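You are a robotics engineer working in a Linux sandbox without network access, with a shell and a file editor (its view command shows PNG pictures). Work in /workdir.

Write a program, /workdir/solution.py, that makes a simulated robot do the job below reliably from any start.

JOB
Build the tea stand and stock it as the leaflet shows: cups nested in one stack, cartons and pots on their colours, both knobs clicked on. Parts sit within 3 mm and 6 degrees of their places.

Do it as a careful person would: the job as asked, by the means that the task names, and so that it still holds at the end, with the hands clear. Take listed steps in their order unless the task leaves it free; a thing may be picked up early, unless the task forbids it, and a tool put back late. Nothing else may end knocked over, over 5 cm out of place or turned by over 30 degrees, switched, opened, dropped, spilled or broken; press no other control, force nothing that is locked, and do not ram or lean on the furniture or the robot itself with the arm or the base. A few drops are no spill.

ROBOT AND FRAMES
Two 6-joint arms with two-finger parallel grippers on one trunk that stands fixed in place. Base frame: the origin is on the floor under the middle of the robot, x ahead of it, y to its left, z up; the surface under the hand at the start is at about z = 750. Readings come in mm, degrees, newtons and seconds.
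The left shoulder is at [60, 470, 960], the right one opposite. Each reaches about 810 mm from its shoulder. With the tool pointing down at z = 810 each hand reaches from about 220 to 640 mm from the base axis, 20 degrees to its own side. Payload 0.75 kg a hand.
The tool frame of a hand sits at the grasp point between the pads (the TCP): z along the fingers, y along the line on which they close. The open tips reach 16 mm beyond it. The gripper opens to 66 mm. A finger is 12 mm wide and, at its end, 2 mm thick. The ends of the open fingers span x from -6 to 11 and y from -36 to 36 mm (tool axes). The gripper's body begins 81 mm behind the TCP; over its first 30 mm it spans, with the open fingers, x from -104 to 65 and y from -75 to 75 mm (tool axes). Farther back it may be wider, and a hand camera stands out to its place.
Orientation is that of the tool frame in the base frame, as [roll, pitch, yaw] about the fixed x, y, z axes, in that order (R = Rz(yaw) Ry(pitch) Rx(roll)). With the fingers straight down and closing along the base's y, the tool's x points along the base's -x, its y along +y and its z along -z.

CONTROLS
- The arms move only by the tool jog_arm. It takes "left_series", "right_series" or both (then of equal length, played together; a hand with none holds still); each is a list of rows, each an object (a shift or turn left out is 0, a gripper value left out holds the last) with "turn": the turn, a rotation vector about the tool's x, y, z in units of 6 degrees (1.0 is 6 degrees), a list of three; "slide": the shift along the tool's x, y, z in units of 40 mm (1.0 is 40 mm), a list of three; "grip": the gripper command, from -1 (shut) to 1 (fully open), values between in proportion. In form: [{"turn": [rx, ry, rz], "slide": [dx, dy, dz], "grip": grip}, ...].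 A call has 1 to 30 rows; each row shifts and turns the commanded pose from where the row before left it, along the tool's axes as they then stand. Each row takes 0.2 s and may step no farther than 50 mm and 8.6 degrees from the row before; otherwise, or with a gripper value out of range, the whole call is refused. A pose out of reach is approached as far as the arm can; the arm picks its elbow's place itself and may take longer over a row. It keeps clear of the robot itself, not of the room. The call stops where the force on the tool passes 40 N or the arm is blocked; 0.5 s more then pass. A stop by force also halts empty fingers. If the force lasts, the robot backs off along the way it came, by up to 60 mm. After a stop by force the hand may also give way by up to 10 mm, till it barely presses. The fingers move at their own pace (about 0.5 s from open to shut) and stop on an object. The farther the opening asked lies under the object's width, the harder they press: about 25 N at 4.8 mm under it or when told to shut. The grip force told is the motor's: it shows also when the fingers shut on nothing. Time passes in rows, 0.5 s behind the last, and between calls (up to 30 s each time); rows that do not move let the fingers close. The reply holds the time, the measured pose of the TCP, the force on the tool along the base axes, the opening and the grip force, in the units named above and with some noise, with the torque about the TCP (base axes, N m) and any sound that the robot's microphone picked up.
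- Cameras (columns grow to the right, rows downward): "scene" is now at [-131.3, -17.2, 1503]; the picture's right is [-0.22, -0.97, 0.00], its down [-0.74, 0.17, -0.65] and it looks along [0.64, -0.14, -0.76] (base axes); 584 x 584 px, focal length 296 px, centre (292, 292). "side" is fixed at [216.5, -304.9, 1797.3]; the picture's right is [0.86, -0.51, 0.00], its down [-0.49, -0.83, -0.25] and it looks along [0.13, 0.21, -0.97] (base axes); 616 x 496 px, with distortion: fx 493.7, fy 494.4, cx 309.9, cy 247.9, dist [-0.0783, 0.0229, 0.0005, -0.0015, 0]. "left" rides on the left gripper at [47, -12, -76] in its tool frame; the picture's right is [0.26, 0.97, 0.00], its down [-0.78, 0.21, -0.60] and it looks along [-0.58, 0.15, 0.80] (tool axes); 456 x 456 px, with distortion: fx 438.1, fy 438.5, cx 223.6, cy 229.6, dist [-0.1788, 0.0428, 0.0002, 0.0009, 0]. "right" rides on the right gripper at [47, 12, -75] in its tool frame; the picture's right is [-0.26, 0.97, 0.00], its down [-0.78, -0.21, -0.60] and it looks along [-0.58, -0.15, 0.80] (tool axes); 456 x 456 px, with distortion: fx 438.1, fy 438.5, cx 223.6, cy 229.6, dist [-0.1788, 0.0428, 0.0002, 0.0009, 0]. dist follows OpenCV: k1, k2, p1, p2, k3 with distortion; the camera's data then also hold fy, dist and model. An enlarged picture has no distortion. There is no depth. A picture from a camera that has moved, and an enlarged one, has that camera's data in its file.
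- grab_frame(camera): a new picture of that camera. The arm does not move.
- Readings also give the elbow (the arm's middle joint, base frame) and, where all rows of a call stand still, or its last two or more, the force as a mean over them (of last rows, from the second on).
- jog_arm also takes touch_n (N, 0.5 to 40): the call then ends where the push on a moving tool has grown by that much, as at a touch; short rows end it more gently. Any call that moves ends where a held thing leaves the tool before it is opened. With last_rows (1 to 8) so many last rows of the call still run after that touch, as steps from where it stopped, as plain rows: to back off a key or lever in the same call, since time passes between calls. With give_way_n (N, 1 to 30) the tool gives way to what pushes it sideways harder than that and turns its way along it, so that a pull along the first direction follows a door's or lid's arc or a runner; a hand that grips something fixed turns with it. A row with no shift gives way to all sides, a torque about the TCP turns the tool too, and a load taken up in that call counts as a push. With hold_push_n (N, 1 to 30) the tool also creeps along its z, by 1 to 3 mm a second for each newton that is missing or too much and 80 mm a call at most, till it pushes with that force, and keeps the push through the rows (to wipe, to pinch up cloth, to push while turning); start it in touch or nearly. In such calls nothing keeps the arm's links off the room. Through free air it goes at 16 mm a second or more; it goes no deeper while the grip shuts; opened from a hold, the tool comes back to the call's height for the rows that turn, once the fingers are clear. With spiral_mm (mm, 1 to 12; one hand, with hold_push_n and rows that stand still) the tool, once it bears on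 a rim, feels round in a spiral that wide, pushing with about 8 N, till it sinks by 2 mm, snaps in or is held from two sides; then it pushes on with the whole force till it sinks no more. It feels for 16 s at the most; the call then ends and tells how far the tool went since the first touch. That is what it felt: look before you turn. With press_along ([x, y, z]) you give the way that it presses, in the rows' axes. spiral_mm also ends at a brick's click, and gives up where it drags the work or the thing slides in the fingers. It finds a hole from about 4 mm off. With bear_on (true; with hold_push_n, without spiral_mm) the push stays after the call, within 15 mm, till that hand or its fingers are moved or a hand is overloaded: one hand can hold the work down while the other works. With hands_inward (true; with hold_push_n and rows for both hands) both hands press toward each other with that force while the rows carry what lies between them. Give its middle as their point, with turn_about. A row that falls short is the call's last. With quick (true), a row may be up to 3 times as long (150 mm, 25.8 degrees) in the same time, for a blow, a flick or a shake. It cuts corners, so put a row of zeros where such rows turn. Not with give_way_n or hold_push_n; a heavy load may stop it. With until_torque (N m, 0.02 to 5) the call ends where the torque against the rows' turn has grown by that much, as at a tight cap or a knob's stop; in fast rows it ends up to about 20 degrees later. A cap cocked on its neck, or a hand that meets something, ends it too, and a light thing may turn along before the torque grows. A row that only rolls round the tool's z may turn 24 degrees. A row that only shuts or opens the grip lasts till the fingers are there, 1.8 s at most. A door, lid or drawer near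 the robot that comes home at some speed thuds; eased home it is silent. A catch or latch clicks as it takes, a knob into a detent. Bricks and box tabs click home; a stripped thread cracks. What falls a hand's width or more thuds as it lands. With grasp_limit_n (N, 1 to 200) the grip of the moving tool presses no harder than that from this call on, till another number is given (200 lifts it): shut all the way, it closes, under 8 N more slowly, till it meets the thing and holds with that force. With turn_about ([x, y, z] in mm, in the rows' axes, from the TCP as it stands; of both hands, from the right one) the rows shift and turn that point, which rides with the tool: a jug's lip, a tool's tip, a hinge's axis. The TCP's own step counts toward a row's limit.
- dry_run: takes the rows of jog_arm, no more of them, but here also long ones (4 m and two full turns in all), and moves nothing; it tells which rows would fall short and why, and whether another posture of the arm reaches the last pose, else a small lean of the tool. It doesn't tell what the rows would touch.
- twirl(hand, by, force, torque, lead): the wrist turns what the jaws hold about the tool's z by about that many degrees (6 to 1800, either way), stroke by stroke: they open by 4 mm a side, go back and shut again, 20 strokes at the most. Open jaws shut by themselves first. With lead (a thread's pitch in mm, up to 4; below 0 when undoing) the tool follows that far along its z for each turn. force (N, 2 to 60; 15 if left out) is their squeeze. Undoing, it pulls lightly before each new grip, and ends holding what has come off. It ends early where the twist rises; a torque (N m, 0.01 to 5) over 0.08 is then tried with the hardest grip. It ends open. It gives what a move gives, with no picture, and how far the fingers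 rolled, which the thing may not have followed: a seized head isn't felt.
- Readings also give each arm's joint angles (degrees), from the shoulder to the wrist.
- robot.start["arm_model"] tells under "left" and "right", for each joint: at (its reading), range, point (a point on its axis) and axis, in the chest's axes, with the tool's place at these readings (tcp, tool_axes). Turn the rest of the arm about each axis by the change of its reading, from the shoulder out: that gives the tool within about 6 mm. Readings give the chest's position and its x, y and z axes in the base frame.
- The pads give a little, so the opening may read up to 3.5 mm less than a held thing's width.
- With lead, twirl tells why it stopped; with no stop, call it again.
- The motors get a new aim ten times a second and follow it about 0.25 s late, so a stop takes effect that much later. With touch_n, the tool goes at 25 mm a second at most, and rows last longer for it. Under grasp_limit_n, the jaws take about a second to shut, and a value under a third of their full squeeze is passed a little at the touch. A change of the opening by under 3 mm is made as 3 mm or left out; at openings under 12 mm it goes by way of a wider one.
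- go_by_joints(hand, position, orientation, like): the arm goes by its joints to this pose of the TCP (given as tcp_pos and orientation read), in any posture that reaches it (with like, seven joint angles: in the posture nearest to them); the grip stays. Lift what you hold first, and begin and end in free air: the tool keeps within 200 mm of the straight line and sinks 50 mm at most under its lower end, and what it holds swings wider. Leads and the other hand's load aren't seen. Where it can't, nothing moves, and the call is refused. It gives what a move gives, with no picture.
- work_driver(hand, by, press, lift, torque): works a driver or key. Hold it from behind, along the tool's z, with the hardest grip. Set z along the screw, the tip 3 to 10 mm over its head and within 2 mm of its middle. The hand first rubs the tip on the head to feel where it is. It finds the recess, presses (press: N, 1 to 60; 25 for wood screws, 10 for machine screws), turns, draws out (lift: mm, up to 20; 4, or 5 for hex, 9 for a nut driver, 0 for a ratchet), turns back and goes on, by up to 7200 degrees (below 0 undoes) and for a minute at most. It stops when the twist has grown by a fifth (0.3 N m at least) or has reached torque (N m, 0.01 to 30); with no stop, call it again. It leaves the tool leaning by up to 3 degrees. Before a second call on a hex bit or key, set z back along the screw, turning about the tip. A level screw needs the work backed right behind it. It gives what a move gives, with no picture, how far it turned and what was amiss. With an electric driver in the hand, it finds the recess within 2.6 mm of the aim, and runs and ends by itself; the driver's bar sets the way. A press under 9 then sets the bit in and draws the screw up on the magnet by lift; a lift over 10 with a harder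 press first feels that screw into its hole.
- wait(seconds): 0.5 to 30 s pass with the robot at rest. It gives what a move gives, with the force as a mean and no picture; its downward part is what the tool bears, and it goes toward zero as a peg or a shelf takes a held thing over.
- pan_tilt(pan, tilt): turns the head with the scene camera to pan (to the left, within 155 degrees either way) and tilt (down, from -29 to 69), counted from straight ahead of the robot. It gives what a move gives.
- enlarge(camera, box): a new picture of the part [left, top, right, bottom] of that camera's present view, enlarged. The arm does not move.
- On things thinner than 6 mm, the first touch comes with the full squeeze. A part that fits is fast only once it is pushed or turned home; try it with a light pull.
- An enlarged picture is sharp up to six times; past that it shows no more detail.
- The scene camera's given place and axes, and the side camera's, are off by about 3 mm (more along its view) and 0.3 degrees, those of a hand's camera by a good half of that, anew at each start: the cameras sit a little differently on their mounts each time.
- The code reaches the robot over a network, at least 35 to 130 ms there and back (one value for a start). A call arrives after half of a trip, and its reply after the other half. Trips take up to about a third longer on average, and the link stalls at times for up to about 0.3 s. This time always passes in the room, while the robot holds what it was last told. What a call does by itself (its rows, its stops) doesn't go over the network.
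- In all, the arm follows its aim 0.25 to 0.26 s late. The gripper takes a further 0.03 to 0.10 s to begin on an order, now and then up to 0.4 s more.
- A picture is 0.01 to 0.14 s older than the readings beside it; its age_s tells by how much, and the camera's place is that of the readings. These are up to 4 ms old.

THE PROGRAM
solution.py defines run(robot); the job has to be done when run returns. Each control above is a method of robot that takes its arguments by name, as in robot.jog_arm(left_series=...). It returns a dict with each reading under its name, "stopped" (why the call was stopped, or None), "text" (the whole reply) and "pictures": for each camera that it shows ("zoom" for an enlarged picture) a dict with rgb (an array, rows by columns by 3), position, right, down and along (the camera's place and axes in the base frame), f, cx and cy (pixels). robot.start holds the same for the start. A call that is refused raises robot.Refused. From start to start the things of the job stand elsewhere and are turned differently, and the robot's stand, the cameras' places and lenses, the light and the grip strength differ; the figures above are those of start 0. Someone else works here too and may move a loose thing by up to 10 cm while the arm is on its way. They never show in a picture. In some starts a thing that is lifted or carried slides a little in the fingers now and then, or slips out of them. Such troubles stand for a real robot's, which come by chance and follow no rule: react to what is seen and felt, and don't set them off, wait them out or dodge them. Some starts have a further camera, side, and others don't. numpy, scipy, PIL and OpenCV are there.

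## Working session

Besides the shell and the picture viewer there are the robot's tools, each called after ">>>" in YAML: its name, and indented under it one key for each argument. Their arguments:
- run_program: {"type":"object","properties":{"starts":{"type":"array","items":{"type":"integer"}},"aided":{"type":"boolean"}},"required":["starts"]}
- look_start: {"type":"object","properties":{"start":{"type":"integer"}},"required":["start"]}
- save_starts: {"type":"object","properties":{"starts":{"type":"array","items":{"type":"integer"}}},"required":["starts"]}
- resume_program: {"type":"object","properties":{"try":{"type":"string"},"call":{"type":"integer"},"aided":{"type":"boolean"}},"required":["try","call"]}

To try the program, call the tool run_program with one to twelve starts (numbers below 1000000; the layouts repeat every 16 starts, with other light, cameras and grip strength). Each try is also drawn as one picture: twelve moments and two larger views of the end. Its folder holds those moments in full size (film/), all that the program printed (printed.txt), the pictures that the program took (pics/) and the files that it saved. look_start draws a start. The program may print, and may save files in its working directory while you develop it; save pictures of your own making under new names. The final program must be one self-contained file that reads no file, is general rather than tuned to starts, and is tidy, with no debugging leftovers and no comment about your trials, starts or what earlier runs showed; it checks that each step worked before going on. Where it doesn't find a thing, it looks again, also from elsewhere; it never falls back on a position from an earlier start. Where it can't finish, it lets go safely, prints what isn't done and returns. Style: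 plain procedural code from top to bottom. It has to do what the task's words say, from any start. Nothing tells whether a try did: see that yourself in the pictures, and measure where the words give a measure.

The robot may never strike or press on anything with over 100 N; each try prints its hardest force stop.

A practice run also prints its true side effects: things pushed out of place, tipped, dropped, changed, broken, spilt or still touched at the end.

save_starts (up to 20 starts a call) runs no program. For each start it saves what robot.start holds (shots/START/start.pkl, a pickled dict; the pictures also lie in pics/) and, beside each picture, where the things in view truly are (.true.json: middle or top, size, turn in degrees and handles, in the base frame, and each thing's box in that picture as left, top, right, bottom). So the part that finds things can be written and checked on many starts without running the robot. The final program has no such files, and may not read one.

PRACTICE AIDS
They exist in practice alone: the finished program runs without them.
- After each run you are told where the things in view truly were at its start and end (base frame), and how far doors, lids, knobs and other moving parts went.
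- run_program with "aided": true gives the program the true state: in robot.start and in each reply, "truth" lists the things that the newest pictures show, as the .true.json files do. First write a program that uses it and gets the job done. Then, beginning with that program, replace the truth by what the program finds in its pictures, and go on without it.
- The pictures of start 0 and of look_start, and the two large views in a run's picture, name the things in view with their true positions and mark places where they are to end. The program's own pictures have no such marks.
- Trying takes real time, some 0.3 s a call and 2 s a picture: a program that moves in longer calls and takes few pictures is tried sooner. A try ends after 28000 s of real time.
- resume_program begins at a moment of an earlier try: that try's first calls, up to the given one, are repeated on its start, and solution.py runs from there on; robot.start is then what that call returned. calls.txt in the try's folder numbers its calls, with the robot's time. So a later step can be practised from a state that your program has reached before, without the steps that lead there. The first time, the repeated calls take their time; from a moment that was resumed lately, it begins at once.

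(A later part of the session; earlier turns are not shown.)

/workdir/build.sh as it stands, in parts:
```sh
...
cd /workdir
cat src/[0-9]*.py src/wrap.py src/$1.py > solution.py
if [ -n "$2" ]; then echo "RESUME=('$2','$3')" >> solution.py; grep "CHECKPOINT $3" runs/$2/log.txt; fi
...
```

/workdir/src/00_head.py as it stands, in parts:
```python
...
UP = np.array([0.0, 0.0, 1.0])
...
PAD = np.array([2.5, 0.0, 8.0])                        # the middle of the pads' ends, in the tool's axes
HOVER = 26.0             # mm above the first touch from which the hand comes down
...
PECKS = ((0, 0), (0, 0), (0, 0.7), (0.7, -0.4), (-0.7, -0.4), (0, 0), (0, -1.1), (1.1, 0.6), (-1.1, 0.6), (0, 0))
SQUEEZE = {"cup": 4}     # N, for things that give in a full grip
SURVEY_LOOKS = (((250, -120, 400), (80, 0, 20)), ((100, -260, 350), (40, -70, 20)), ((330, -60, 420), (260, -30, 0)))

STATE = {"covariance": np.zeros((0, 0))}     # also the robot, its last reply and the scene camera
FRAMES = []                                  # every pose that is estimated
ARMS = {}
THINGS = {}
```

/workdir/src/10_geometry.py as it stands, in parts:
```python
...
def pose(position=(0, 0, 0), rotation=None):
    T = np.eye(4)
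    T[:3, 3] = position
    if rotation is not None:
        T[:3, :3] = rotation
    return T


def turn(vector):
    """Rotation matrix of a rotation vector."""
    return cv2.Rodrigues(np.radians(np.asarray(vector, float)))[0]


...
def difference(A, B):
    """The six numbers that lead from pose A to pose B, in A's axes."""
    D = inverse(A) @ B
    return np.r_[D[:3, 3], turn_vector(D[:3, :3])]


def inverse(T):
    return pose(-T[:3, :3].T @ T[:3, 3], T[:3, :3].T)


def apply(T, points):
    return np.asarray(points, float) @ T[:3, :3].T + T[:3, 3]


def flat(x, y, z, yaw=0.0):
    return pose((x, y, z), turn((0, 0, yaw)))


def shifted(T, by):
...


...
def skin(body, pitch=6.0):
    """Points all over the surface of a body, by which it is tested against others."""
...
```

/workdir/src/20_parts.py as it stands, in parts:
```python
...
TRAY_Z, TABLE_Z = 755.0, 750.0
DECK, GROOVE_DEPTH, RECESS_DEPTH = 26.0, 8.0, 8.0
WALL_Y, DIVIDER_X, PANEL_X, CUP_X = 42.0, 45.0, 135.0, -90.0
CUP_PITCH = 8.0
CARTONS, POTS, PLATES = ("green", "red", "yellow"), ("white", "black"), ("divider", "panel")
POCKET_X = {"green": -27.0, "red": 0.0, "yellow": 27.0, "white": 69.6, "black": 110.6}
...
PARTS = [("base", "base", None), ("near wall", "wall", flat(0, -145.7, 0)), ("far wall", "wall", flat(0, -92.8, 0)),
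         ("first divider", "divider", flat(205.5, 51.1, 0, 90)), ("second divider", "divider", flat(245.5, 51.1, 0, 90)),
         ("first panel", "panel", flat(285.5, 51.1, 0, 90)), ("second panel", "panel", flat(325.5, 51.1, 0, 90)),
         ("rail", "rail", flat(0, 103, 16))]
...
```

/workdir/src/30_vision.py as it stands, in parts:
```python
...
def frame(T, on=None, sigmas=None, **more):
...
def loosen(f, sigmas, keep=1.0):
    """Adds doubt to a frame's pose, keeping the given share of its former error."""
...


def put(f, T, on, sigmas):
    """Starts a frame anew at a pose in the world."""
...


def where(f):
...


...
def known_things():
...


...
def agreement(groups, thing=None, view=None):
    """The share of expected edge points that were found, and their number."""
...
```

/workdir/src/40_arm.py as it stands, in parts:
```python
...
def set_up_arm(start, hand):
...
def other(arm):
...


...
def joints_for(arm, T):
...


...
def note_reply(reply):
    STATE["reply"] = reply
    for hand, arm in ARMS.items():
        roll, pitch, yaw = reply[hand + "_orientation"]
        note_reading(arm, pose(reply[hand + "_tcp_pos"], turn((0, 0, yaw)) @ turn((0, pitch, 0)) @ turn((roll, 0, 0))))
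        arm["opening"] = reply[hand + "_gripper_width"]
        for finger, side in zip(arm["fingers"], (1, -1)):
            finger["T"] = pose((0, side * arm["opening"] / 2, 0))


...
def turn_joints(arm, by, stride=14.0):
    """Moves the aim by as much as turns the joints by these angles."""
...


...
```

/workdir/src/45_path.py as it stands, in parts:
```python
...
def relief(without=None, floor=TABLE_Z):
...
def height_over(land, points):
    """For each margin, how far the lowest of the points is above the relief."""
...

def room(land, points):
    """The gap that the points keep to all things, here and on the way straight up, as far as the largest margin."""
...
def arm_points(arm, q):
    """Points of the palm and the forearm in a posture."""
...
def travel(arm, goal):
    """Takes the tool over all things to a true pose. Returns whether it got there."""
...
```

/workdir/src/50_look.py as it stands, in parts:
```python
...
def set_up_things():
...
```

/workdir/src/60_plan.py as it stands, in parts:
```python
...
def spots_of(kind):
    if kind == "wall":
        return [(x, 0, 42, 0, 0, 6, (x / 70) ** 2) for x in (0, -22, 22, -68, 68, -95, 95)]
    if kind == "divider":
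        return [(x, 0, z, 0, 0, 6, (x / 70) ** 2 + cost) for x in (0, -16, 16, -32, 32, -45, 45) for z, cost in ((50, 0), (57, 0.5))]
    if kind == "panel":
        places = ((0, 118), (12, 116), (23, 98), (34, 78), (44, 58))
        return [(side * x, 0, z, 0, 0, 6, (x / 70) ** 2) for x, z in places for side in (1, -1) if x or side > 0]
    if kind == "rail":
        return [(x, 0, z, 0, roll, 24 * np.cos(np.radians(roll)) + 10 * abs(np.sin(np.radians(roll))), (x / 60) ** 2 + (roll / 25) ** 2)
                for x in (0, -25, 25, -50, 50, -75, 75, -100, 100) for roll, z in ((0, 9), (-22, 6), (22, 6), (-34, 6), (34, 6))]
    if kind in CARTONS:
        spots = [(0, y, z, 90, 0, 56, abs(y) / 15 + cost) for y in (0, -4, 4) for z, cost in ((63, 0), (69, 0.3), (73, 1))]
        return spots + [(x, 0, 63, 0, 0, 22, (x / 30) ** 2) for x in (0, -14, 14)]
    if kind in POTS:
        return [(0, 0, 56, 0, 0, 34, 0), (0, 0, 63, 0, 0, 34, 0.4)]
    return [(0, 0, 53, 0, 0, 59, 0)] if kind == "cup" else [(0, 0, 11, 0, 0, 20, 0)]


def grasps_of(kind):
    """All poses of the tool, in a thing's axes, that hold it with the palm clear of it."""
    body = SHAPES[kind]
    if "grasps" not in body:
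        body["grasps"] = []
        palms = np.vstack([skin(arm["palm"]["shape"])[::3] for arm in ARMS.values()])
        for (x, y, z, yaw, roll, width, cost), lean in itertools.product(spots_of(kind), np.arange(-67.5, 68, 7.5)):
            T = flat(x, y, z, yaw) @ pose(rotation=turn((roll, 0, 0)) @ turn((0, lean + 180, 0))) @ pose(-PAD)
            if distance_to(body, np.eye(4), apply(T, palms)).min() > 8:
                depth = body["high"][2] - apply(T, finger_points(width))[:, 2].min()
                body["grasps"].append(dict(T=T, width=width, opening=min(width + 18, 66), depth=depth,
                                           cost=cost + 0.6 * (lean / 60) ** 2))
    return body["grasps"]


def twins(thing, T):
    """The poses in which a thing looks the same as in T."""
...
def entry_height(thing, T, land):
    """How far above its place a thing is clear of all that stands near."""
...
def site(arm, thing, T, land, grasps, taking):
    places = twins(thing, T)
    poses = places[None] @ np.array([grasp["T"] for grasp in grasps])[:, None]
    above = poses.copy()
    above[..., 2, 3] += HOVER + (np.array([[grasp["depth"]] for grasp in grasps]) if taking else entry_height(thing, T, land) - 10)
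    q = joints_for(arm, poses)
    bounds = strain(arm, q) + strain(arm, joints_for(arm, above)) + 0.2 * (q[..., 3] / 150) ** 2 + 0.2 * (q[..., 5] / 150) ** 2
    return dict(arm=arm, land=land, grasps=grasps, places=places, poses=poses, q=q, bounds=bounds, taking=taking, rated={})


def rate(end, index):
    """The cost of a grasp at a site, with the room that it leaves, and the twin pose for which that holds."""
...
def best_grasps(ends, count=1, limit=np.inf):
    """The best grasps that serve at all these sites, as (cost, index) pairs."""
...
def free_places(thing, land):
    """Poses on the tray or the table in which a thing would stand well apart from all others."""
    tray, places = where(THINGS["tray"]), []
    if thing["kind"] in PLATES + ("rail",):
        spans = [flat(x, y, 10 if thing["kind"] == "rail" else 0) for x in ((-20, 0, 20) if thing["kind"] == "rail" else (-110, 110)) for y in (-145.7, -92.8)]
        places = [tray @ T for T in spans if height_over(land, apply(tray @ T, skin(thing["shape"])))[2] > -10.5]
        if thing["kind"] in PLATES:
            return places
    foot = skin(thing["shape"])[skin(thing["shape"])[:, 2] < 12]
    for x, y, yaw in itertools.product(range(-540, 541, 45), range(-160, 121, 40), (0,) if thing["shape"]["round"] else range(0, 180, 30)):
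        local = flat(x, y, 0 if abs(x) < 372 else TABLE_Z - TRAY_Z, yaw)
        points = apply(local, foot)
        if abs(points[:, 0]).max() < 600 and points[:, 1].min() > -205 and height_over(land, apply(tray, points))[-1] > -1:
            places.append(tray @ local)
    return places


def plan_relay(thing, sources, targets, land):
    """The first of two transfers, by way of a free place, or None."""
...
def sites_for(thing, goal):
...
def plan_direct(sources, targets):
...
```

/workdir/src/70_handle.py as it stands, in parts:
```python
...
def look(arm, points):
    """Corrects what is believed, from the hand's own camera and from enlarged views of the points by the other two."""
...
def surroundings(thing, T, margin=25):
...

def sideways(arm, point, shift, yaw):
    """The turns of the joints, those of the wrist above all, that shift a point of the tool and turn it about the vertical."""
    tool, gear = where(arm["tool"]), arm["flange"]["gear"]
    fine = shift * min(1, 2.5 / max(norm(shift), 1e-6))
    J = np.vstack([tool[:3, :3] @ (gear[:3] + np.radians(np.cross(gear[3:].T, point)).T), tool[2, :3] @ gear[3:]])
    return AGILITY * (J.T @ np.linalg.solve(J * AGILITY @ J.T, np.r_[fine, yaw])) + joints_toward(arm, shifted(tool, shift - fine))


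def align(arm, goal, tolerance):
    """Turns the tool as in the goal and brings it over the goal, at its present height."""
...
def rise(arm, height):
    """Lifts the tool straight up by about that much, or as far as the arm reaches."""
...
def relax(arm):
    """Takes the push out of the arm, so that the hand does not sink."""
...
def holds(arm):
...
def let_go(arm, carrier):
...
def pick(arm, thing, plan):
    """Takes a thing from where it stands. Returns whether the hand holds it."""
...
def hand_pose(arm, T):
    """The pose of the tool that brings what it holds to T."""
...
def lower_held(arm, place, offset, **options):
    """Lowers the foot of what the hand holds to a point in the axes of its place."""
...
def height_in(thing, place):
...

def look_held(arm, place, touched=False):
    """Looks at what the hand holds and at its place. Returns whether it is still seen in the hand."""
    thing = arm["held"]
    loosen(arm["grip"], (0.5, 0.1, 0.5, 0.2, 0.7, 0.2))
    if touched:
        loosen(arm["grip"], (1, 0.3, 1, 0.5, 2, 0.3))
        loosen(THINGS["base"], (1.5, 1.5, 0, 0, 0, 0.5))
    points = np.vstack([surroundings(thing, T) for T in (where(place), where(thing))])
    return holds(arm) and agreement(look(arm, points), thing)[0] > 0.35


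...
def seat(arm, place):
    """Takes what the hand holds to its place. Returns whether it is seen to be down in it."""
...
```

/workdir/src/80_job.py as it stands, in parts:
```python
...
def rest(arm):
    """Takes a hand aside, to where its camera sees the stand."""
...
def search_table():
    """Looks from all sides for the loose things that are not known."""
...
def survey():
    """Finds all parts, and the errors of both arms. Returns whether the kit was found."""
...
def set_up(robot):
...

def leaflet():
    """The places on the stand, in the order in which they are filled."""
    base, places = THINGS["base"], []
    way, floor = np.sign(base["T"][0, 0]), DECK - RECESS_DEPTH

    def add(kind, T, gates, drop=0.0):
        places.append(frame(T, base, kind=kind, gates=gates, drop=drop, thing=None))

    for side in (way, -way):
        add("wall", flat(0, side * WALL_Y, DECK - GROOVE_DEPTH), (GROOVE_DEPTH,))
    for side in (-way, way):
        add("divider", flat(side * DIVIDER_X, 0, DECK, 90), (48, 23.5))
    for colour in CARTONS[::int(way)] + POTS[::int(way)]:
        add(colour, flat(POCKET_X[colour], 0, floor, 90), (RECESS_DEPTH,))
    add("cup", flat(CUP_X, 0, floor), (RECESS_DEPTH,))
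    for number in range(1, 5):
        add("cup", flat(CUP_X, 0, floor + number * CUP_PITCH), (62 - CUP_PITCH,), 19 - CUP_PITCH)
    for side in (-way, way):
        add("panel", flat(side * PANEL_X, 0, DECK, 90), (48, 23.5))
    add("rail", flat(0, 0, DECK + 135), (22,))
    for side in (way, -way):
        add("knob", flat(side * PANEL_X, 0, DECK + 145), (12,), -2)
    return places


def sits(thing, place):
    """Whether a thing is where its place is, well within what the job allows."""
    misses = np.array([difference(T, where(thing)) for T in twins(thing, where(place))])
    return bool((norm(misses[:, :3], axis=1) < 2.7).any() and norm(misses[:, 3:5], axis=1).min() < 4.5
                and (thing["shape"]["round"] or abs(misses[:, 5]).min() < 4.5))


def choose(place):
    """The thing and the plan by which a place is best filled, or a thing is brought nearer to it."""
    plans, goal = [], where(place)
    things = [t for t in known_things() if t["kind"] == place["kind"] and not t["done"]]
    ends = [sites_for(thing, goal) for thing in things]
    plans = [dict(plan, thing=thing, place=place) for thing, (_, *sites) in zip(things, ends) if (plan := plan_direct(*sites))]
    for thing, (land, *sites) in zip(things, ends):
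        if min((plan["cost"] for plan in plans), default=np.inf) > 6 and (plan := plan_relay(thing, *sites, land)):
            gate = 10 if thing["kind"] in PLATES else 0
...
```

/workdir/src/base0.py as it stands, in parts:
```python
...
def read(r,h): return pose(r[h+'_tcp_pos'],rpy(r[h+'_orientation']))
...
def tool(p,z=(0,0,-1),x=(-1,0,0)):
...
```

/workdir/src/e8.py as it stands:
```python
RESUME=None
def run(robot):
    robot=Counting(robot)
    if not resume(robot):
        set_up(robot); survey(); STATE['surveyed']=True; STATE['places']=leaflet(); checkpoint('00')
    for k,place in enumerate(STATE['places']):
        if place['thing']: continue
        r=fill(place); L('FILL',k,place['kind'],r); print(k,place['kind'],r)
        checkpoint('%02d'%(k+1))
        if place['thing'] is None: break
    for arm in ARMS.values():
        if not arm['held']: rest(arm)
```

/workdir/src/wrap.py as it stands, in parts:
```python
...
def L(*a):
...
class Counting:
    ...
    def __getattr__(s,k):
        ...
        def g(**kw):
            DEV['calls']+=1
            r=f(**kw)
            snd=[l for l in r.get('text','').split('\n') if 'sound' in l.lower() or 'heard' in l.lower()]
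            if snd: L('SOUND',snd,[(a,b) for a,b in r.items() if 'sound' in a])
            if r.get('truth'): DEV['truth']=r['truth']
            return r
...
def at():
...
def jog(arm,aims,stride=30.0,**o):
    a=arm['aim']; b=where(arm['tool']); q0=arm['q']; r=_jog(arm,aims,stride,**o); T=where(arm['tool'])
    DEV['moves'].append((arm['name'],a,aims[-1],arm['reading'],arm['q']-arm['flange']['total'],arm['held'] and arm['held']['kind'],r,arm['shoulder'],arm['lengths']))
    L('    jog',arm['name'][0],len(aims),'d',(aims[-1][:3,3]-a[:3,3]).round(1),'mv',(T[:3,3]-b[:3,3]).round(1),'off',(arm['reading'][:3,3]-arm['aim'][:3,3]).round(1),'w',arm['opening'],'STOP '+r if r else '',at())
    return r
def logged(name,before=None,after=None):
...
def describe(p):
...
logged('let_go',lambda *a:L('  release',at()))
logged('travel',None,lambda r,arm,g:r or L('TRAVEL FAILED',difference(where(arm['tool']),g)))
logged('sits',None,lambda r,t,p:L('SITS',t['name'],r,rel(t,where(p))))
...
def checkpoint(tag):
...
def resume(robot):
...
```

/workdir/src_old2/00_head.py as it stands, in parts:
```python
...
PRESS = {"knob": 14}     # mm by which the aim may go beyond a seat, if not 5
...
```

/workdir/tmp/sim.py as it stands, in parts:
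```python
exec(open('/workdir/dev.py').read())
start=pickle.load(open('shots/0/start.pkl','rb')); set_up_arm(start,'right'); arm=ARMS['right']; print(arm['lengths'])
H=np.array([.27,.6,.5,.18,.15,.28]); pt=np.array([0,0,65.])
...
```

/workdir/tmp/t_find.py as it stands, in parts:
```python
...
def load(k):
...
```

```bash
cd /workdir; export OMP_NUM_THREADS=1 OPENBLAS_NUM_THREADS=1
python - <<'E'
import re
def sub(f,a,b,n=1):
    s=open(f).read(); assert a in s,(f,a); open(f,'w').write(s.replace(a,b,n))
f='src/60_plan.py'
sub(f,"for x in (0, -22, 22, -68, 68, -95, 95)]","for x in (0, -22, 22, -68, 68, -95, 95, -115, 115)]")
sub(f,"""        return [(x, 0, z, 0, roll, 24 * np.cos(np.radians(roll)) + 10 * abs(np.sin(np.radians(roll))), (x / 60) ** 2 + (roll / 25) ** 2)
                for x in (0, -25, 25, -50, 50, -75, 75, -100, 100) for roll, z in ((0, 9), (-22, 6), (22, 6), (-34, 6), (34, 6))]
""","""        holds = ((0, 9, 0), (0, 10.5, 0.2), (-11, 8, 0.4), (11, 8, 0.4), (-22, 7, 1), (22, 7, 1), (-30, 7, 1.8), (30, 7, 1.8))
        return [(side * x, 0, z, 0, roll, 24, (x / 80) ** 2 + cost) for roll, z, cost in holds
                for x in (0, 20, 40, 60, 72, 110, 125, 140) for side in (1, -1) if x or side > 0]
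""")
sub(f,'''    """All poses of the tool, in a thing's axes, that hold it with the palm clear of it."""''','''    """All poses of the tool, in a thing's axes, that take it with the palm clear of it, and how it is then held."""''')
sub(f,"""            T = flat(x, y, z, yaw) @ pose(rotation=turn((roll, 0, 0)) @ turn((0, lean + 180, 0))) @ pose(-PAD)
""","""            hand = pose(rotation=turn((0, lean + 180, 0))) @ pose(-PAD)
            T, held = flat(x, y, z, yaw) @ pose(rotation=turn((roll, 0, 0))) @ hand, flat(x, y, 10.5 if roll else z, yaw) @ hand
""")
sub(f,"dict(T=T, width=width,","dict(T=T, held=held, width=width,")
sub(f,"""np.array([grasp["T"] for grasp in grasps])[:, None]""","""np.array([grasp["T" if taking else "held"] for grasp in grasps])[:, None]""")
sub(f,"""    if thing["kind"] in PLATES + ("rail",):
        spans = [flat(x, y, 10 if thing["kind"] == "rail" else 0) for x in ((-20, 0, 20) if thing["kind"] == "rail" else (-110, 110)) for y in (-145.7, -92.8)]
        places = [tray @ T for T in spans if height_over(land, apply(tray @ T, skin(thing["shape"])))[2] > -10.5]
        if thing["kind"] in PLATES:
            return places
""","""    if thing["kind"] in PLATES:
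        holders = [tray @ flat(x, y, 0) for x in (-110, 110) for y in (-145.7, -92.8)]
        return [T for T in holders if height_over(land, apply(T, skin(thing["shape"])))[2] > -10.5]
""")
f='src/80_job.py'
s=open(f).read()
i=s.index('def leaflet():')
s=s[:i]+'''def leaflet():
    """The places on the stand, in the order in which they are filled."""
    base, places = THINGS["base"], []
    way, floor = np.sign(base["T"][0, 0]), DECK - RECESS_DEPTH

    def add(kind, T, gates, drop=0.0, below=()):
        places.append(frame(T, base, kind=kind, nominal=T, gates=gates, drop=drop, below=below, thing=None))

    for side in (way, -way):
        add("wall", flat(0, side * WALL_Y, DECK - GROOVE_DEPTH), (GROOVE_DEPTH,))
    for side in (-way, way):
        add("divider", flat(side * DIVIDER_X, 0, DECK, 90), (48, 23.5))
    for colour in CARTONS[::int(way)] + POTS[::int(way)]:
        add(colour, flat(POCKET_X[colour], 0, floor, 90), (RECESS_DEPTH,))
    add("cup", flat(CUP_X, 0, floor), (RECESS_DEPTH,))
    for number in range(1, 5):
        add("cup", flat(CUP_X, 0, floor + number * CUP_PITCH), (62 - CUP_PITCH,), 19 - CUP_PITCH, places[-1:])
    for side in (-way, way):
        add("panel", flat(side * PANEL_X, 0, DECK, 90), (48, 23.5))
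    panels = places[-2:]
    add("rail", flat(0, 0, DECK + 135), (22,), below=panels)
    for panel in panels[::-1]:
        add("knob", flat(panel["T"][0, 3], 0, DECK + 145), (12,), below=[panel])
    return places


def sits(thing, place):
    """Whether a thing is where its place is, well within what the job allows."""
    misses = np.array([difference(T, where(thing)) for T in twins(thing, where(THINGS["base"]) @ place["nominal"])])
    return bool((norm(misses[:, :3], axis=1) < 2.7).any() and norm(misses[:, 3:5], axis=1).min() < 4.5
                and (thing["shape"]["round"] or abs(misses[:, 5]).min() < 4.5))


def relay(thing, land, sources, targets):
    """The plan that brings a thing to a free place from which it can be taken on to its own, or None."""
    plan, tray = plan_relay(thing, sources, targets, land), THINGS["tray"]
    if plan:
        gates = (10,) if thing["kind"] in PLATES else (3,)
        stop = frame(inverse(where(tray)) @ plan["end"], tray, gates=gates, drop=0.0, below=())
        return dict(plan, cost=plan["cost"] + 2, thing=thing, place=stop)
    return None


def choose(place):
    """The thing and the plan by which a place is best filled, or a thing is brought nearer to it."""
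    things = [t for t in known_things() if t["kind"] == place["kind"] and not t["done"]]
    ends = [sites_for(thing, where(place)) for thing in things]
    plans = [dict(plan, thing=thing, place=place) for thing, (_, *sites) in zip(things, ends) if (plan := plan_direct(*sites))]
    for thing, sites in zip(things, ends):
        if min((plan["cost"] for plan in plans), default=np.inf) > 6 and (plan := relay(thing, *sites)):
            plans.append(plan)
    return min(plans, key=lambda plan: plan["cost"], default=None)


def carry(plan):
    """Takes a thing to the end of its plan and lets it go. Returns whether it is seen there."""
    arm, thing, stop = plan["arm"], plan["thing"], plan["place"]
    stop["T"] = inverse(where(stop["on"])) @ plan["end"]
    rest(other(arm))
    if not pick(arm, thing, plan) or not seat(arm, stop):
        if arm["held"] and holds(arm) and height_in(thing, stop) > stop["drop"] + 12:
            raise RuntimeError("still held")
        if not arm["held"] or not holds(arm):
            arm["held"], thing["known"] = None, False
            return False
    let_go(arm, stop["on"])
    put(thing, where(stop), thing["on"], (1.5, 1.5, 2, 1.5, 1.5, 1))
    loosen(THINGS["base"], (1, 1, 0, 0, 0, 0.3))
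    return agreement(look(arm, surroundings(thing, where(stop))), thing)[0] > 0.4


def fill(place):
    """Brings a part to its place. Returns whether it sits there."""
    for _ in range(6):
        plan = choose(place)
        if plan is None:
            search_table()
        elif carry(plan) and plan["place"] is place:
            plan["thing"]["done"], place["thing"] = True, plan["thing"]
            return sits(plan["thing"], place)
    return False


def move_rail_aside(place):
    """Takes the rail from behind the base while the hands can still reach it there."""
    rail = THINGS["rail"]
    plan = relay(rail, *sites_for(rail, where(place)))
    return plan is not None and carry(plan)

'''
open(f,'w').write(s)
E
cat > tmp/t_plan.py <<'E'
exec(open('/workdir/dev.py').read())
import json
def world(k):
    start=pickle.load(open('shots/%d/start.pkl'%k,'rb'))
    STATE.clear(); STATE['covariance']=np.zeros((0,0)); FRAMES.clear(); ARMS.clear(); THINGS.clear()
    for h in ('left','right'): set_up_arm(start,h)
    note_reply(start); set_up_things(); STATE['floor']=TABLE_Z
    d=json.load(open(glob.glob('shots/%d/pics/*scene.true.json'%k)[0]))['things']
    rail=[x for x in d if 'rail' in x['name']][0]
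    tray=flat(*rail['centre'][:2],755,rail['yaw'])@pose((0,-103,0)); THINGS['tray'].update(T=tray,known=True)
    def st(n,T): THINGS[n].update(T=inverse(tray)@T,known=True)
    for n,_,h in PARTS:
        if h is not None: st(n,tray@h)
    b=[x for x in d if 'base' in x['name']][0]; st('base',flat(*b['centre'][:2],755,b['yaw']))
    for i,x in enumerate([x for x in d if 'cup' in x['name']]): st('cup %d'%(i+1),flat(*(np.array(x['centre'])-[0,0,31])))
    for n,x in zip(CARTONS,[x for x in d if 'carton' in x['name']]): st(n+' carton',flat(*(np.array(x['centre'])-[0,0,39]),x['yaw']+90))
    for n,p in (('white pot',(277,-138.5)),('black pot',(215.8,-148.8)),('knob 1',(-195.8,71)),('knob 2',(-236,110))):
        T=tray@flat(*p,0)
        if height_over(relief(),apply(T,skin(THINGS[n]['shape'])))[0]>-1: st(n,T)
def desc(p):
    G=p['grasp']['T']; z=G[:3,2]
    return '%s%.1f@%s/%d'%(p['arm']['name'][0],p['cost'],','.join('%d'%round(v) for v in apply(G,PAD)[[0,2]]),np.degrees(np.arccos(-z[2])).round())
def play(p):
    th=p['thing']; th['T']=inverse(where(th['on']))@p['end']
    return ('R'+desc(p)+str(th['T'][:2,3].round().astype(int)) if p['place']['on'] is THINGS['tray'] else desc(p))
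if __name__=='__main__':
  for k in map(int,sys.argv[1:]):
    world(k); t0=time.process_time(); out=[]; places=leaflet()
    rail=THINGS['rail']; p=relay(rail,*sites_for(rail,where(places[-3]))); out.append('park:'+(play(p) if p else 'NONE'))
    for place in places:
        txt=place['kind'][:4]+':'
        if not any(t['kind']==place['kind'] and not t['done'] for t in known_things()): continue
        for _ in range(3):
            p=choose(place)
            if p is None: txt+='NONE'; break
            txt+=play(p)
            if p['place'] is place: p['thing']['done']=True; break
        out.append(txt)
    print(k,round(time.process_time()-t0),' '.join(out),flush=True)
E
(python tmp/t_plan.py 0 1 2 3 4 5 6 7 > tmp/p1.txt 2>&1 &  python tmp/t_plan.py 8 9 10 11 12 13 14 15 > tmp/p2.txt 2>&1; wait); cat tmp/p1.txt tmp/p2.txt
```

```text
0 11 park:Rl20.6@-140,7/31[-495  120] wall:r0.0@0,42/0 wall:r0.2@0,42/0 divi:r1.8@16,57/22 divi:r5.3@-45,57/15 gree:r1.6@0,69/30 red:r0.9@0,69/8 yell:r1.1@0,69/8 whit:r0.6@0,56/0 blac:r0.3@0,56/8 cup:l1.8@0,53/30 cup:r1.9@0,53/15 cup:l2.0@0,53/30 cup:l2.1@0,53/30 cup:l2.2@0,53/38 pane:r1.3@-12,116/30 pane:r0.0@0,118/0 rail:l4.3@110,10/38 knob:Rl5.9@0,11/30[ -45 -120]r1.4@0,11/0 knob:l3.2@0,11/38
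1 8 park:Rr14.4@-140,7/26[450 120] wall:Rr6.1@0,42/0[450  40]r4.1@-115,42/38 wall:r0.5@0,42/30 divi:Rr4.2@-45,50/23[-110 -146]r1.4@0,50/52 divi:r4.0@-32,57/30 gree:Rr5.3@0,63/15[  45 -120]r3.1@0,69/60 red:r2.3@0,69/52 yell:r4.8@0,73/45 whit:r0.8@0,56/22 blac:r0.5@0,56/23 cup:l1.8@0,53/30 cup:l2.0@0,53/30 cup:l2.2@0,53/38 cup:l2.2@0,53/38 cup:l2.2@0,53/38 pane:Rr2.7@-12,116/30[-110 -146]l0.3@-12,116/30 pane:r0.1@-12,116/15 rail:r2.8@72,10/38 knob:Rl6.7@0,11/38[ -45 -120]r2.1@0,11/15
2 9 park:Rr6.5@-20,10/30[450  80] wall:r0.1@0,42/8 wall:r0.2@0,42/0 divi:r2.2@-16,57/23 divi:r3.9@-45,57/23 gree:r1.0@0,69/8 red:r0.8@0,69/8 yell:r1.0@0,69/7 whit:r0.4@0,56/8 blac:r0.3@0,56/15 cup:l1.9@0,53/30 cup:r1.9@0,53/23 cup:r2.2@0,53/30 cup:l2.2@0,53/38 cup:l2.2@0,53/38 pane:r1.4@-34,78/23 pane:r0.0@0,118/0 rail:r1.0@0,10/0 knob:Rl5.9@0,11/38[ -45 -120]r1.4@0,11/0
3 7 park:Rl7.4@60,8/25[-495  120] wall:l0.5@-22,42/23 wall:l0.2@0,42/8 divi:Rr3.2@-45,50/15[-110 -146]l0.1@0,50/15 divi:r3.4@-45,57/23 gree:r1.8@0,69/38 red:r1.8@0,69/30 yell:r2.5@0,73/30 whit:r0.6@0,56/15 blac:r0.3@0,56/15 cup:l0.5@0,53/15 cup:l1.8@0,53/0 cup:l1.8@0,53/0 cup:l1.8@0,53/8 cup:l1.8@0,53/8 pane:Rr2.4@-12,116/30[-110 -146]l0.0@0,118/0 pane:r0.0@0,118/8 rail:l1.8@20,10/22 knob:l3.8@0,11/52
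4 12 park:Rl10.9@140,7/23[-450  120] wall:l2.8@-95,42/30 wall:l0.3@-22,42/23 divi:Rr3.6@-32,57/30[-110 -146]l0.3@0,50/30 divi:r4.0@-32,57/30 gree:Rr5.5@-14,63/8[  45 -120]l3.1@0,73/38 red:Rr3.8@0,63/0[  45 -120]l1.8@0,69/45 yell:Rr4.6@0,63/0[  45 -120]l2.5@0,69/52 whit:r0.8@0,56/30 blac:r0.5@0,56/23 cup:l0.5@0,53/15 cup:l1.9@0,53/15 cup:l1.9@0,53/15 cup:l1.9@0,53/15 cup:l1.9@0,53/15 pane:Rr2.7@-12,116/38[-110 -146]l0.1@0,118/15 pane:r0.1@0,118/23 rail:l2.3@40,10/38 knob:Rl6.4@0,11/22[   0 -120]r2.1@0,11/15 knob:l2.6@0,11/15
5 8 park:Rr7.0@40,8/19[495 -40] wall:r0.2@0,42/15 wall:r0.2@0,42/0 divi:r2.0@16,57/22 divi:r3.6@-45,57/23 gree:r1.9@0,69/22 red:r0.9@0,69/7 yell:r1.4@0,69/8 whit:r0.6@0,56/0 blac:r0.3@0,56/15 cup:l2.4@0,53/38 cup:r1.9@0,53/23 cup:l2.3@0,53/38 cup:l2.4@0,53/45 cup:l2.3@0,53/45 pane:r3.4@-34,78/30 pane:r0.0@0,118/0 rail:r1.3@20,10/7 knob:Rl6.3@0,11/38[ -45 -120]r1.4@0,11/0
6 9 park:Rr7.0@20,8/32[495 120] wall:r0.4@-22,42/23 wall:l0.7@-22,42/23 divi:r1.9@-16,57/30 divi:r4.6@-32,57/30 gree:r1.2@0,69/30 red:r1.1@0,69/22 yell:r1.2@0,69/15 whit:r0.6@0,56/0 blac:r0.3@0,56/8 cup:l0.5@0,53/15 cup:l1.9@0,53/15 cup:l1.9@0,53/15 cup:l1.9@0,53/15 cup:l1.9@0,53/15 pane:Rr2.5@-12,116/30[-110 -146]l0.1@0,118/15 pane:r0.0@0,118/0 rail:r1.8@0,10/22 knob:Rl5.5@0,11/15[ -45 -120]r1.4@0,11/0 knob:l2.2@0,11/15
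7 9 park:Rl9.6@125,8/25[-495  -40] wall:r0.4@-22,42/23 wall:r0.2@0,42/8 divi:r1.9@-16,50/30 divi:r3.4@-45,57/23 gree:r1.6@0,69/30 red:r1.1@0,69/22 yell:r1.6@0,69/23 whit:r0.4@0,56/8 blac:r0.3@0,56/15 cup:l0.5@0,53/15 cup:l1.9@0,53/15 cup:l1.9@0,53/15 cup:l1.9@0,53/15 cup:l1.9@0,53/15 pane:Rr2.5@-12,116/30[-110 -146]l0.1@0,118/15 pane:r0.0@0,118/0 rail:l2.1@40,10/38 knob:Rl5.5@0,11/15[ -45 -120]r1.5@0,11/0
8 9 park:Rl7.6@40,8/25[-540    0] wall:l0.2@-22,42/15 wall:l0.2@0,42/0 divi:Rr2.8@-45,50/23[-110 -146]l0.0@0,50/0 divi:r3.4@-45,57/23 gree:r4.1@0,69/45 red:r1.2@0,69/38 yell:r1.9@0,69/30 whit:r0.6@0,56/23 blac:r0.3@0,56/15 cup:l0.5@0,53/15 cup:l1.8@0,53/0 cup:l1.8@0,53/0 cup:l1.9@0,53/0 cup:l1.8@0,53/0 pane:Rr2.6@-12,116/30[ 110 -146]l0.1@-12,116/15 pane:r0.1@0,118/15 rail:l1.5@20,11/15 knob:l3.3@0,11/45
9 7 park:Rr10.5@110,7/26[495 -40] wall:l0.4@-22,42/23 wall:l0.2@0,42/8 divi:Rr3.3@45,50/15[ 110 -146]l0.1@0,50/15 divi:r4.0@-32,57/30 gree:r4.5@0,73/60 red:r1.5@0,69/45 yell:r2.8@0,69/38 whit:r0.6@0,56/23 blac:r0.3@0,56/15 cup:l0.5@0,53/15 cup:l1.8@0,53/0 cup:l1.8@0,53/0 cup:l1.8@0,53/0 cup:l1.8@0,53/0 pane:Rr2.6@-12,116/30[ 110 -146]l0.1@0,118/23 pane:r0.1@0,118/15 rail:r2.1@40,10/38 knob:l3.8@0,11/45
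10 8 park:Rr8.7@60,7/23[495 -40] wall:r0.8@-22,42/38 wall:r0.1@0,42/8 divi:r1.8@-16,50/30 divi:r4.7@-32,57/30 gree:r3.3@0,69/30 red:Rr3.1@0,63/7[ 450 -160]r1.1@0,69/30 yell:r1.6@0,69/23 whit:r0.6@0,56/15 blac:r0.3@0,56/15 cup:l1.8@0,53/30 cup:l2.2@0,53/38 cup:l2.2@0,53/38 cup:l2.2@0,53/38 cup:l2.2@0,53/38 pane:r2.5@23,98/68 pane:r0.0@0,118/8 rail:r1.8@0,10/30 knob:Rl6.0@0,11/38[ -45 -120]r1.4@0,11/0 knob:l3.5@0,11/38
11 7 park:Rl6.9@40,8/25[-495    0] wall:l0.3@-22,42/23 wall:l0.2@0,42/0 divi:Rr3.4@-45,50/15[110 -93]l0.3@0,50/23 divi:r4.1@-32,57/30 gree:r5.6@0,69/60 red:r2.1@0,69/52 yell:l2.7@0,69/52 whit:r0.8@0,56/23 blac:r0.3@0,56/15 cup:l0.5@0,53/15 cup:l1.8@0,53/0 cup:l1.8@0,53/0 cup:l1.8@0,53/0 cup:l1.8@0,53/0 pane:Rr2.5@-12,116/30[ 110 -146]l0.1@0,118/15 pane:r0.1@0,118/23 rail:l1.6@20,11/15 knob:l3.3@0,11/45
12 11 park:Rr10.0@-72,7/31[495 120] wall:r1.6@-68,42/30 wall:r0.3@0,42/15 divi:r2.6@-32,57/30 divi:r4.2@-32,57/30 yell:r2.4@0,69/38 red:r1.5@0,69/38 gree:r2.3@0,73/30 blac:r1.6@0,63/45 whit:Rr4.0@0,56/0[  45 -120]l2.0@0,63/45 cup:Rl2.6@0,53/8[ -45 -120]r0.5@0,53/15 cup:r3.1@0,53/45 cup:Rl3.9@0,53/8[ -45 -120]r1.9@0,53/15 cup:Rl3.9@0,53/15[ -45 -120]r1.9@0,53/15 cup:Rl3.9@0,53/8[ -45 -120]r1.9@0,53/15 pane:Rr2.7@-12,116/30[-110 -146]l0.3@0,118/30 pane:r0.0@0,118/8 rail:r2.1@40,10/30 knob:Rl6.2@0,11/38[   0 -120]r1.8@0,11/7 knob:l2.4@0,11/38
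13 9 park:Rr10.0@125,7/23[495 -40] wall:r2.3@-68,42/30 wall:r0.3@0,42/23 divi:r4.5@-16,57/45 divi:r4.1@-32,57/30 gree:Rr4.5@14,63/15[540   0]r2.0@0,69/45 red:r1.5@0,69/45 yell:r2.7@0,73/30 whit:r0.7@0,56/23 blac:r0.3@0,56/15 cup:l0.8@0,53/23 cup:l1.9@0,53/23 cup:l1.9@0,53/23 cup:l2.0@0,53/23 cup:l2.0@0,53/23 pane:Rr2.5@-12,116/30[-110 -146]l0.1@0,118/23 pane:r0.1@0,118/15 rail:r2.1@40,10/38 knob:Rl6.3@0,11/38[   0 -120]r1.9@0,11/7 knob:l3.1@0,11/38
14 9 park:Rr5.8@20,10/30[495 -40] wall:r0.1@0,42/8 wall:r0.2@0,42/0 divi:r2.1@-16,57/23 divi:r3.7@-45,57/23 gree:r1.6@0,69/30 red:r0.8@0,69/8 yell:r1.0@0,69/0 whit:r0.6@0,56/0 blac:r0.3@0,56/15 cup:l0.6@0,53/15 cup:l2.0@0,53/23 cup:l1.9@0,53/23 cup:l2.0@0,53/23 cup:l2.0@0,53/23 pane:r1.3@12,116/68 pane:r0.0@0,118/0 rail:r1.2@-40,10/0 knob:Rl5.6@0,11/15[ -45 -120]r1.4@0,11/0
15 18 park:Rl10.3@110,7/26[-495   40] wall:l1.8@-68,42/38 wall:l0.2@0,42/23 divi:Rr3.1@-45,50/23[-110 -146]l0.2@0,50/23 divi:r4.0@-32,57/30 gree:r5.8@0,73/45 red:r1.7@0,69/45 yell:r3.4@0,69/38 whit:r0.7@0,56/23 blac:r0.3@0,56/15 cup:l0.5@0,53/15 cup:l1.9@0,53/15 cup:l1.9@0,53/15 cup:l1.9@0,53/15 cup:l1.9@0,53/15 pane:Rr2.6@-12,116/38[-110 -146]l0.1@-12,116/8 pane:r0.1@-12,116/15 rail:l2.1@40,10/38 knob:Rl6.3@0,11/15[   0 -120]r2.1@0,11/15
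```

```bash
cd /workdir; export OMP_NUM_THREADS=1 OPENBLAS_NUM_THREADS=1
cat > tmp/t_dbg.py <<'E'
exec(open('tmp/t_plan.py').read().split("if __name__")[0])
def show(e,n=5):
    for c,i in best_grasps([e],n):
        G=e['grasps'][i]['T']; tool=rate(e,i)[1]@G; q=joints_for(e['arm'],tool)
        print('   %s%.1f x%d l%d r%d e%d w%d room %.0f;'%(e['arm']['name'][0],c,apply(G,PAD)[0],np.degrees(np.arcsin(G[0,2])),np.degrees(np.arcsin(G[2,1])),q[2],q[4],room(e['land'],arm_points(e['arm'],q))),end='')
    print()
world(1); places=leaflet()
rail=THINGS['rail']; play(relay(rail,*sites_for(rail,where(places[-3]))))
for n in ('near wall','far wall'):
    land,S,T=sites_for(THINGS[n],where(places[0]))
    print(n); [show(e,8) for e in T]
    p=plan_direct(S,T); print(p and desc(p))
    for c,i in best_grasps([T[1]],8): print(round(c,1),rate(S[1],i)[0],S[1]['bounds'][i],end=';')
    print()
world(0); places=leaflet(); rail=THINGS['rail']
land,S,T=sites_for(rail,where(places[-3])); [show(e,8) for e in S+T]
print([ (inverse(where(THINGS['tray']))@T)[:2,3].round() for T in free_places(rail,land)][::6])
E
python tmp/t_dbg.py
```

```text
near wall

   r3.9 x-115 l37 r0 e32 w68 room 18;   r4.7 x-95 l37 r0 e27 w68 room 18;   r4.7 x-95 l45 r0 e32 w66 room 6;   r4.7 x-68 l45 r0 e26 w66 room 18;   r5.2 x-68 l52 r0 e30 w65 room 4;   r5.4 x95 l-37 r0 e28 w68 room 7;   r5.7 x-115 l45 r0 e36 w66 room 4;   r6.1 x-115 l29 r0 e26 w71 room 18;
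r7.1@-68,42/45
3.9 inf [ inf 0.14];4.7 inf [ inf 0.13];4.7 inf [ inf 0.18];4.7 2.336337642657027 [ inf 0.17];5.2 inf [ inf 0.21];5.4 inf [0.08  inf];5.7 inf [ inf 0.18];6.1 inf [inf 0.1];
far wall

   r3.9 x-115 l37 r0 e32 w68 room 18;   r4.7 x-95 l37 r0 e27 w68 room 18;   r4.7 x-95 l45 r0 e32 w66 room 6;   r4.7 x-68 l45 r0 e26 w66 room 18;   r5.2 x-68 l52 r0 e30 w65 room 4;   r5.4 x95 l-37 r0 e28 w68 room 7;   r5.7 x-115 l45 r0 e36 w66 room 4;   r6.1 x-115 l29 r0 e26 w71 room 18;
None
3.9 inf [ inf 0.12];4.7 inf [ inf 0.12];4.7 inf [ inf 0.15];4.7 inf [ inf 0.14];5.2 inf [ inf 0.18];5.4 inf [0.08  inf];5.7 inf [ inf 0.16];6.1 inf [ inf 0.09];
   l7.1 x140 l-30 r-22 e35 w37 room 8;   l7.6 x-140 l37 r21 e39 w33 room 9;   l7.7 x-140 l29 r22 e33 w37 room 9;   l7.7 x-140 l45 r22 e42 w32 room 9;   l9.5 x140 l-22 r-22 e26 w45 room 14;   l10.3 x-140 l22 r22 e24 w46 room 18;
   r0.4 x-20 l22 r0 e45 w60 room 18;   r0.5 x20 l-22 r0 e46 w59 room 18;   r0.5 x0 l29 r0 e46 w57 room 18;   r0.5 x-20 l29 r0 e50 w56 room 18;   r0.5 x20 l-30 r0 e51 w56 room 18;   r0.5 x0 l-30 r0 e47 w57 room 18;   r0.5 x0 l22 r0 e40 w61 room 18;   r0.5 x-20 l15 r0 e39 w65 room 18;
   l1.1 x60 l-52 r0 e39 w50 room 18;   l1.3 x60 l-59 r0 e46 w46 room 18;   l1.3 x-72 l52 r0 e42 w50 room 18;   l1.3 x60 l-52 r0 e39 w50 room 18;   l1.4 x72 l-52 r0 e43 w49 room 18;   l1.4 x72 l-45 r0 e35 w56 room 18;   l1.5 x60 l-59 r0 e46 w46 room 18;   l1.5 x72 l-59 r0 e49 w46 room 18;
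   r0.0 x0 l0 r0 e48 w83 room 18;   r0.0 x0 l-7 r0 e40 w92 room 18;   r0.0 x0 l7 r0 e55 w76 room 18;   r0.1 x0 l15 r0 e61 w69 room 18;   r0.1 x20 l0 r0 e42 w86 room 18;   r0.1 x-20 l0 r0 e53 w81 room 18;   r0.1 x-20 l-7 r0 e46 w89 room 18;   r0.1 x20 l7 r0 e50 w78 room 18;
[array([-540.,  -40.]), array([-495.,  -40.]), array([-495.,   40.]), array([-495.,  120.]), array([-450.,   80.]), array([-405.,   80.]), array([405., 120.]), array([450., 120.]), array([495.,  -0.]), array([495.,  80.]), array([540.,   0.])]
```

```bash
cd /workdir; export OMP_NUM_THREADS=1 OPENBLAS_NUM_THREADS=1
python - <<'E'
def sub(f,a,b,n=1):
    s=open(f).read(); assert a in s,(f,a); open(f,'w').write(s.replace(a,b,n))
f='src/60_plan.py'
sub(f,"((0, 9, 0), (0, 10.5, 0.2), ","((0, 10.5, 0), ")
sub(f,'flat(x, y, 10.5 if roll else z, yaw)','flat(x, y, z + 3.5 * bool(roll), yaw)')
f='src/80_job.py'
sub(f,"""        gates = (10,) if thing["kind"] in PLATES else (3,)
        stop = frame(inverse(where(tray)) @ plan["end"], tray, gates=gates, drop=0.0, below=())
        return dict(plan, cost=plan["cost"] + 2, thing=thing, place=stop)
""","""        gates, drop = (10,) if thing["kind"] in PLATES else (), 2.5 if thing["kind"] == "rail" else 0.0
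        stop = frame(inverse(where(tray)) @ plan["end"], tray, kind="stop", gates=gates, drop=drop, below=())
        return dict(plan, cost=plan["cost"] + (10 if thing["kind"] == "wall" else 2), thing=thing, place=stop)
""")
sub(f,"""    stop["T"] = inverse(where(stop["on"])) @ plan["end"]
""","""    stop["T"] = inverse(where(stop["on"])) @ plan["end"]
    follow(stop)
""")
f='src/00_head.py'
sub(f,"SQUEEZE =","""STIFFNESS = np.array([80, 80, 80, 10, 10, 10])       # N m for each radian by which a joint is off its aim
SQUEEZE =""")
f='src/40_arm.py'
sub(f,"""    STATE["reply"] = reply
""","""    STATE["reply"] = reply
    STATE["clicks"] += "click" in reply["text"].lower()
""")
f='src/00_head.py'
sub(f,'STATE = {"covariance": np.zeros((0, 0))}','STATE = {"covariance": np.zeros((0, 0)), "clicks": 0}')
f='src/70_handle.py'
sub(f,"""def sideways(arm, point, shift, yaw):""","""def leverage(arm, point):
    \"\"\"How far a point of the tool moves, in world axes, for a degree of each joint.\"\"\"
    gear = arm["flange"]["gear"]
    return where(arm["tool"])[:3, :3] @ (gear[:3] + np.radians(np.cross(gear[3:].T, point)).T)


def sideways(arm, point, shift, yaw):""")
sub(f,"""    J = np.vstack([tool[:3, :3] @ (gear[:3] + np.radians(np.cross(gear[3:].T, point)).T), tool[2, :3] @ gear[3:]])
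""","""    J = np.vstack([leverage(arm, point), tool[2, :3] @ gear[3:]])
""")
s=open(f).read()
i=s.index('def look_held(')
s=s[:i]+'''def follow(place):
    """Moves a place over the tops of the parts that carry it."""
    things = [below["thing"] for below in place["below"]]
    tops = [apply(inverse(where(place["on"])) @ where(thing), thing["shape"]["height"] * UP) for thing in things]
    if tops:
        place["T"] = pose((*np.mean(tops, axis=0)[:2], place["T"][2, 3]), place["T"][:3, :3])
    if len(tops) == 2:
        x, y, _ = (tops[1] - tops[0]) @ place["T"][:3, :3]
        place["T"] = place["T"] @ flat(0, 0, 0, np.degrees(np.arctan(y / x)))


def look_held(arm, place, touched=False):
    """Looks at what the hand holds and at its place. Returns whether it is still seen in the hand."""
    thing = arm["held"]
    loosen(arm["grip"], (0.5, 0.1, 0.5, 0.2, 0.7, 0.2))
    if touched:
        loosen(arm["grip"], (1, 0.3, 1, 0.5, 2, 0.3))
        loosen(THINGS["base"], (1.5, 1.5, 0, 0, 0, 0.5))
    for _ in range(2):
        points = np.vstack([surroundings(thing, T) for T in (where(place), where(thing))])
        seen = holds(arm) and agreement(look(arm, points), thing)[0] > 0.5
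        if seen:
            break
        loosen(arm["grip"], (5, 0.3, 5, 0.7, 8, 0.7))
    follow(place)
    return seen


def enter(arm, place, aside):
    """Lowers what the hand holds through the gates of its place till it is down or bears on something."""
    for number, gate in enumerate(place["gates"]):
        leeway = 0.4 * number
        if height_in(arm["held"], place) > gate + 15:
            if not lower_held(arm, place, (*aside, gate + 9), leeway=leeway) or not look_held(arm, place):
                return
        if height_in(arm["held"], place) > gate - 2:
            if not (lower_held(arm, place, (*aside, gate + 2), least=1.5, press=3, leeway=leeway, exact=0.5)
                    and lower_held(arm, place, (*aside, gate - 2.5), least=1.5, press=3, leeway=leeway)):
                return
    lower_held(arm, place, (0, 0, place["drop"] - 1), least=2.5, press=4, leeway=1.2)


def press_home(arm):
    """Pushes what the hand holds straight down, harder and harder till it clicks, and takes the push back."""
    foot = (inverse(where(arm["tool"])) @ where(arm["held"]))[:3, 3]
    more = -4 * np.degrees(np.degrees(leverage(arm, foot)[2] / 1000) / STIFFNESS)
    clicks, steps = STATE["clicks"], 0
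    while steps < 8 and STATE["clicks"] == clicks and not turn_joints(arm, more):
        steps += 1
    turn_joints(arm, -steps * more)
    return STATE["clicks"] > clicks


def seat(arm, place):
    """Takes what the hand holds to its place. Returns whether it is seen to be down in it."""
    thing, first_gate = arm["held"], max(place["gates"], default=0)
    clear = max(entry_height(thing, where(place), relief()) - 10, first_gate)
    if not travel(arm, hand_pose(arm, shifted(where(place), (clear + HOVER) * UP))) or not look_held(arm, place):
        return False
    for aside in PECKS:
        if height_in(thing, place) > clear + 12:
            align(arm, hand_pose(arm, where(place)), 0.5)
            if clear > first_gate + 10:
                lower_held(arm, place, (0, 0, clear + 3), exact=1.0)
        enter(arm, place, aside)
        if place["kind"] == "knob" and height_in(thing, place) < first_gate - 1.5:
            thing["clicked"] = press_home(arm)
        relax(arm)
        if not look_held(arm, place, True):
            return False
        height, turned = height_in(thing, place), norm(difference(where(place), where(thing))[3:5])
        if height < place["drop"] + 1.6 and turned < 3:
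            return True
        gate = min([gate for gate in place["gates"] if gate > height - 5], default=height)
        rise(arm, (gate + 9 if turned < 2 else clear + HOVER) - height)
        if not look_held(arm, place):
            return False
    return False


'''
open(f,'w').write(s)
f='src/wrap.py'
sub(f,"arm['shoulder'],arm['lengths']))","arm['shoulder'],arm['lengths'],STATE['reply'][arm['name']+'_contact_force'],STATE['reply'][arm['name']+'_ft_torque']))")
sub(f,"'w',arm['opening'],","'w',arm['opening'],'F',np.round(STATE['reply'][arm['name']+'_contact_force']).astype(int),")
sub(f,"logged('travel'","logged('press_home',None,lambda r,*a:L('  PRESS',r,at()))\nlogged('relay',None,lambda r,*a:L(' relay',describe(r)))\nlogged('carry',None,lambda r,*a:L('CARRY',r))\nlogged('travel'")
sub(f,"if 'sound' in l.lower() or 'heard' in l.lower()]","if any(w in l.lower() for w in ('sound','heard','click','thud'))]")
open('src/e8.py','w').write('''def run(robot):
    robot=Counting(robot)
    if not resume(robot):
        set_up(robot); survey(); STATE['surveyed']=True; STATE['places']=leaflet(); checkpoint('0a')
    try:
        if not STATE.get('parked'):
            L('PARK',move_rail_aside(STATE['places'][-3])); STATE['parked']=True; checkpoint('00')
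        for k,place in enumerate(STATE['places']):
            if place['thing']: continue
            r=fill(place); L('FILL',k,place['kind'],r)
            if not r: print(k,place['kind'],r)
            checkpoint('%02d'%(k+1))
            if place['thing'] is None: break
    except RuntimeError as e: print('ERR',e); L('ERR',e); checkpoint('99')
    for arm in ARMS.values():
        if not arm['held']: rest(arm)
''')
sub('tmp/t_plan.py',"STATE['covariance']=np.zeros((0,0));","STATE['covariance']=np.zeros((0,0)); STATE['clicks']=0;")
import pickle
s=pickle.load(open('shots/0/start.pkl','rb')); print(list(s)); print(s['text'][-600:])
E
python tmp/t_plan.py 0 1 | cut -c1-200; ./build.sh e8
```

```text
['stopped', 'text', 'time_s', 'left_tcp_pos', 'left_orientation', 'left_contact_force', 'left_ft_torque', 'left_gripper_width', 'left_finger_force', 'left_joint angles', 'left_elbow', 'right_tcp_pos', 'right_orientation', 'right_contact_force', 'right_ft_torque', 'right_gripper_width', 'right_finger_force', 'right_joint angles', 'right_elbow', 'chest position', 'chest axes', 'head pan, tilt', 'pictures', 'arm_model']
ue: [-0.07, -0.02, 0.0]
left_gripper_width: 66.0
left_finger_force: 0.0
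left_joint angles: [62.3, 28.2, 0.0, 53.2, 0.1, 100.0, 61.9]
left_elbow: [150.1, 298.1, 1196.0]
right_tcp_pos: [330.3, -256.0, 1049.9]
right_orientation: [-179.3, -0.8, -179.8]
right_contact_force: [-0.6, 0.3, -0.2]
right_ft_torque: [0.01, 0.01, -0.01]
right_gripper_width: 66.0
right_finger_force: 0.1
right_joint angles: [38.4, -2.0, 0.0, 94.4, 0.0, 88.8, 38.1]
right_elbow: [97.9, -440.1, 1261.9]
chest position: [-0.2, 0.0, 959.8]
chest axes: [[1.0, 0.0, 0.0], [0.0, 1.0, 0.0], [0.0, 0.0, 1.0]]
head pan, tilt: [-12.8, 49.4]
0 11 park:Rr4.4@20,11/15[495 -40] wall:r0.0@0,42/0 wall:r0.2@0,42/0 divi:r1.8@16,57/22 divi:r5.3@-45,57/15 gree:r1.6@0,69/30 red:r0.9@0,69/8 yell:r1.1@0,69/8 whit:r0.6@0,56/0 blac:r0.3@0,56/8 cup:l1.8
1 7 park:Rr13.7@-140,7/26[450  80] wall:r7.1@-68,42/45 wall:r0.5@0,42/30 divi:Rr4.2@-45,50/23[-110 -146]r1.4@0,50/52 divi:r4.0@-32,57/30 gree:Rr5.3@0,63/15[  45 -120]r3.1@0,69/60 red:r2.3@0,69/52 yell
```

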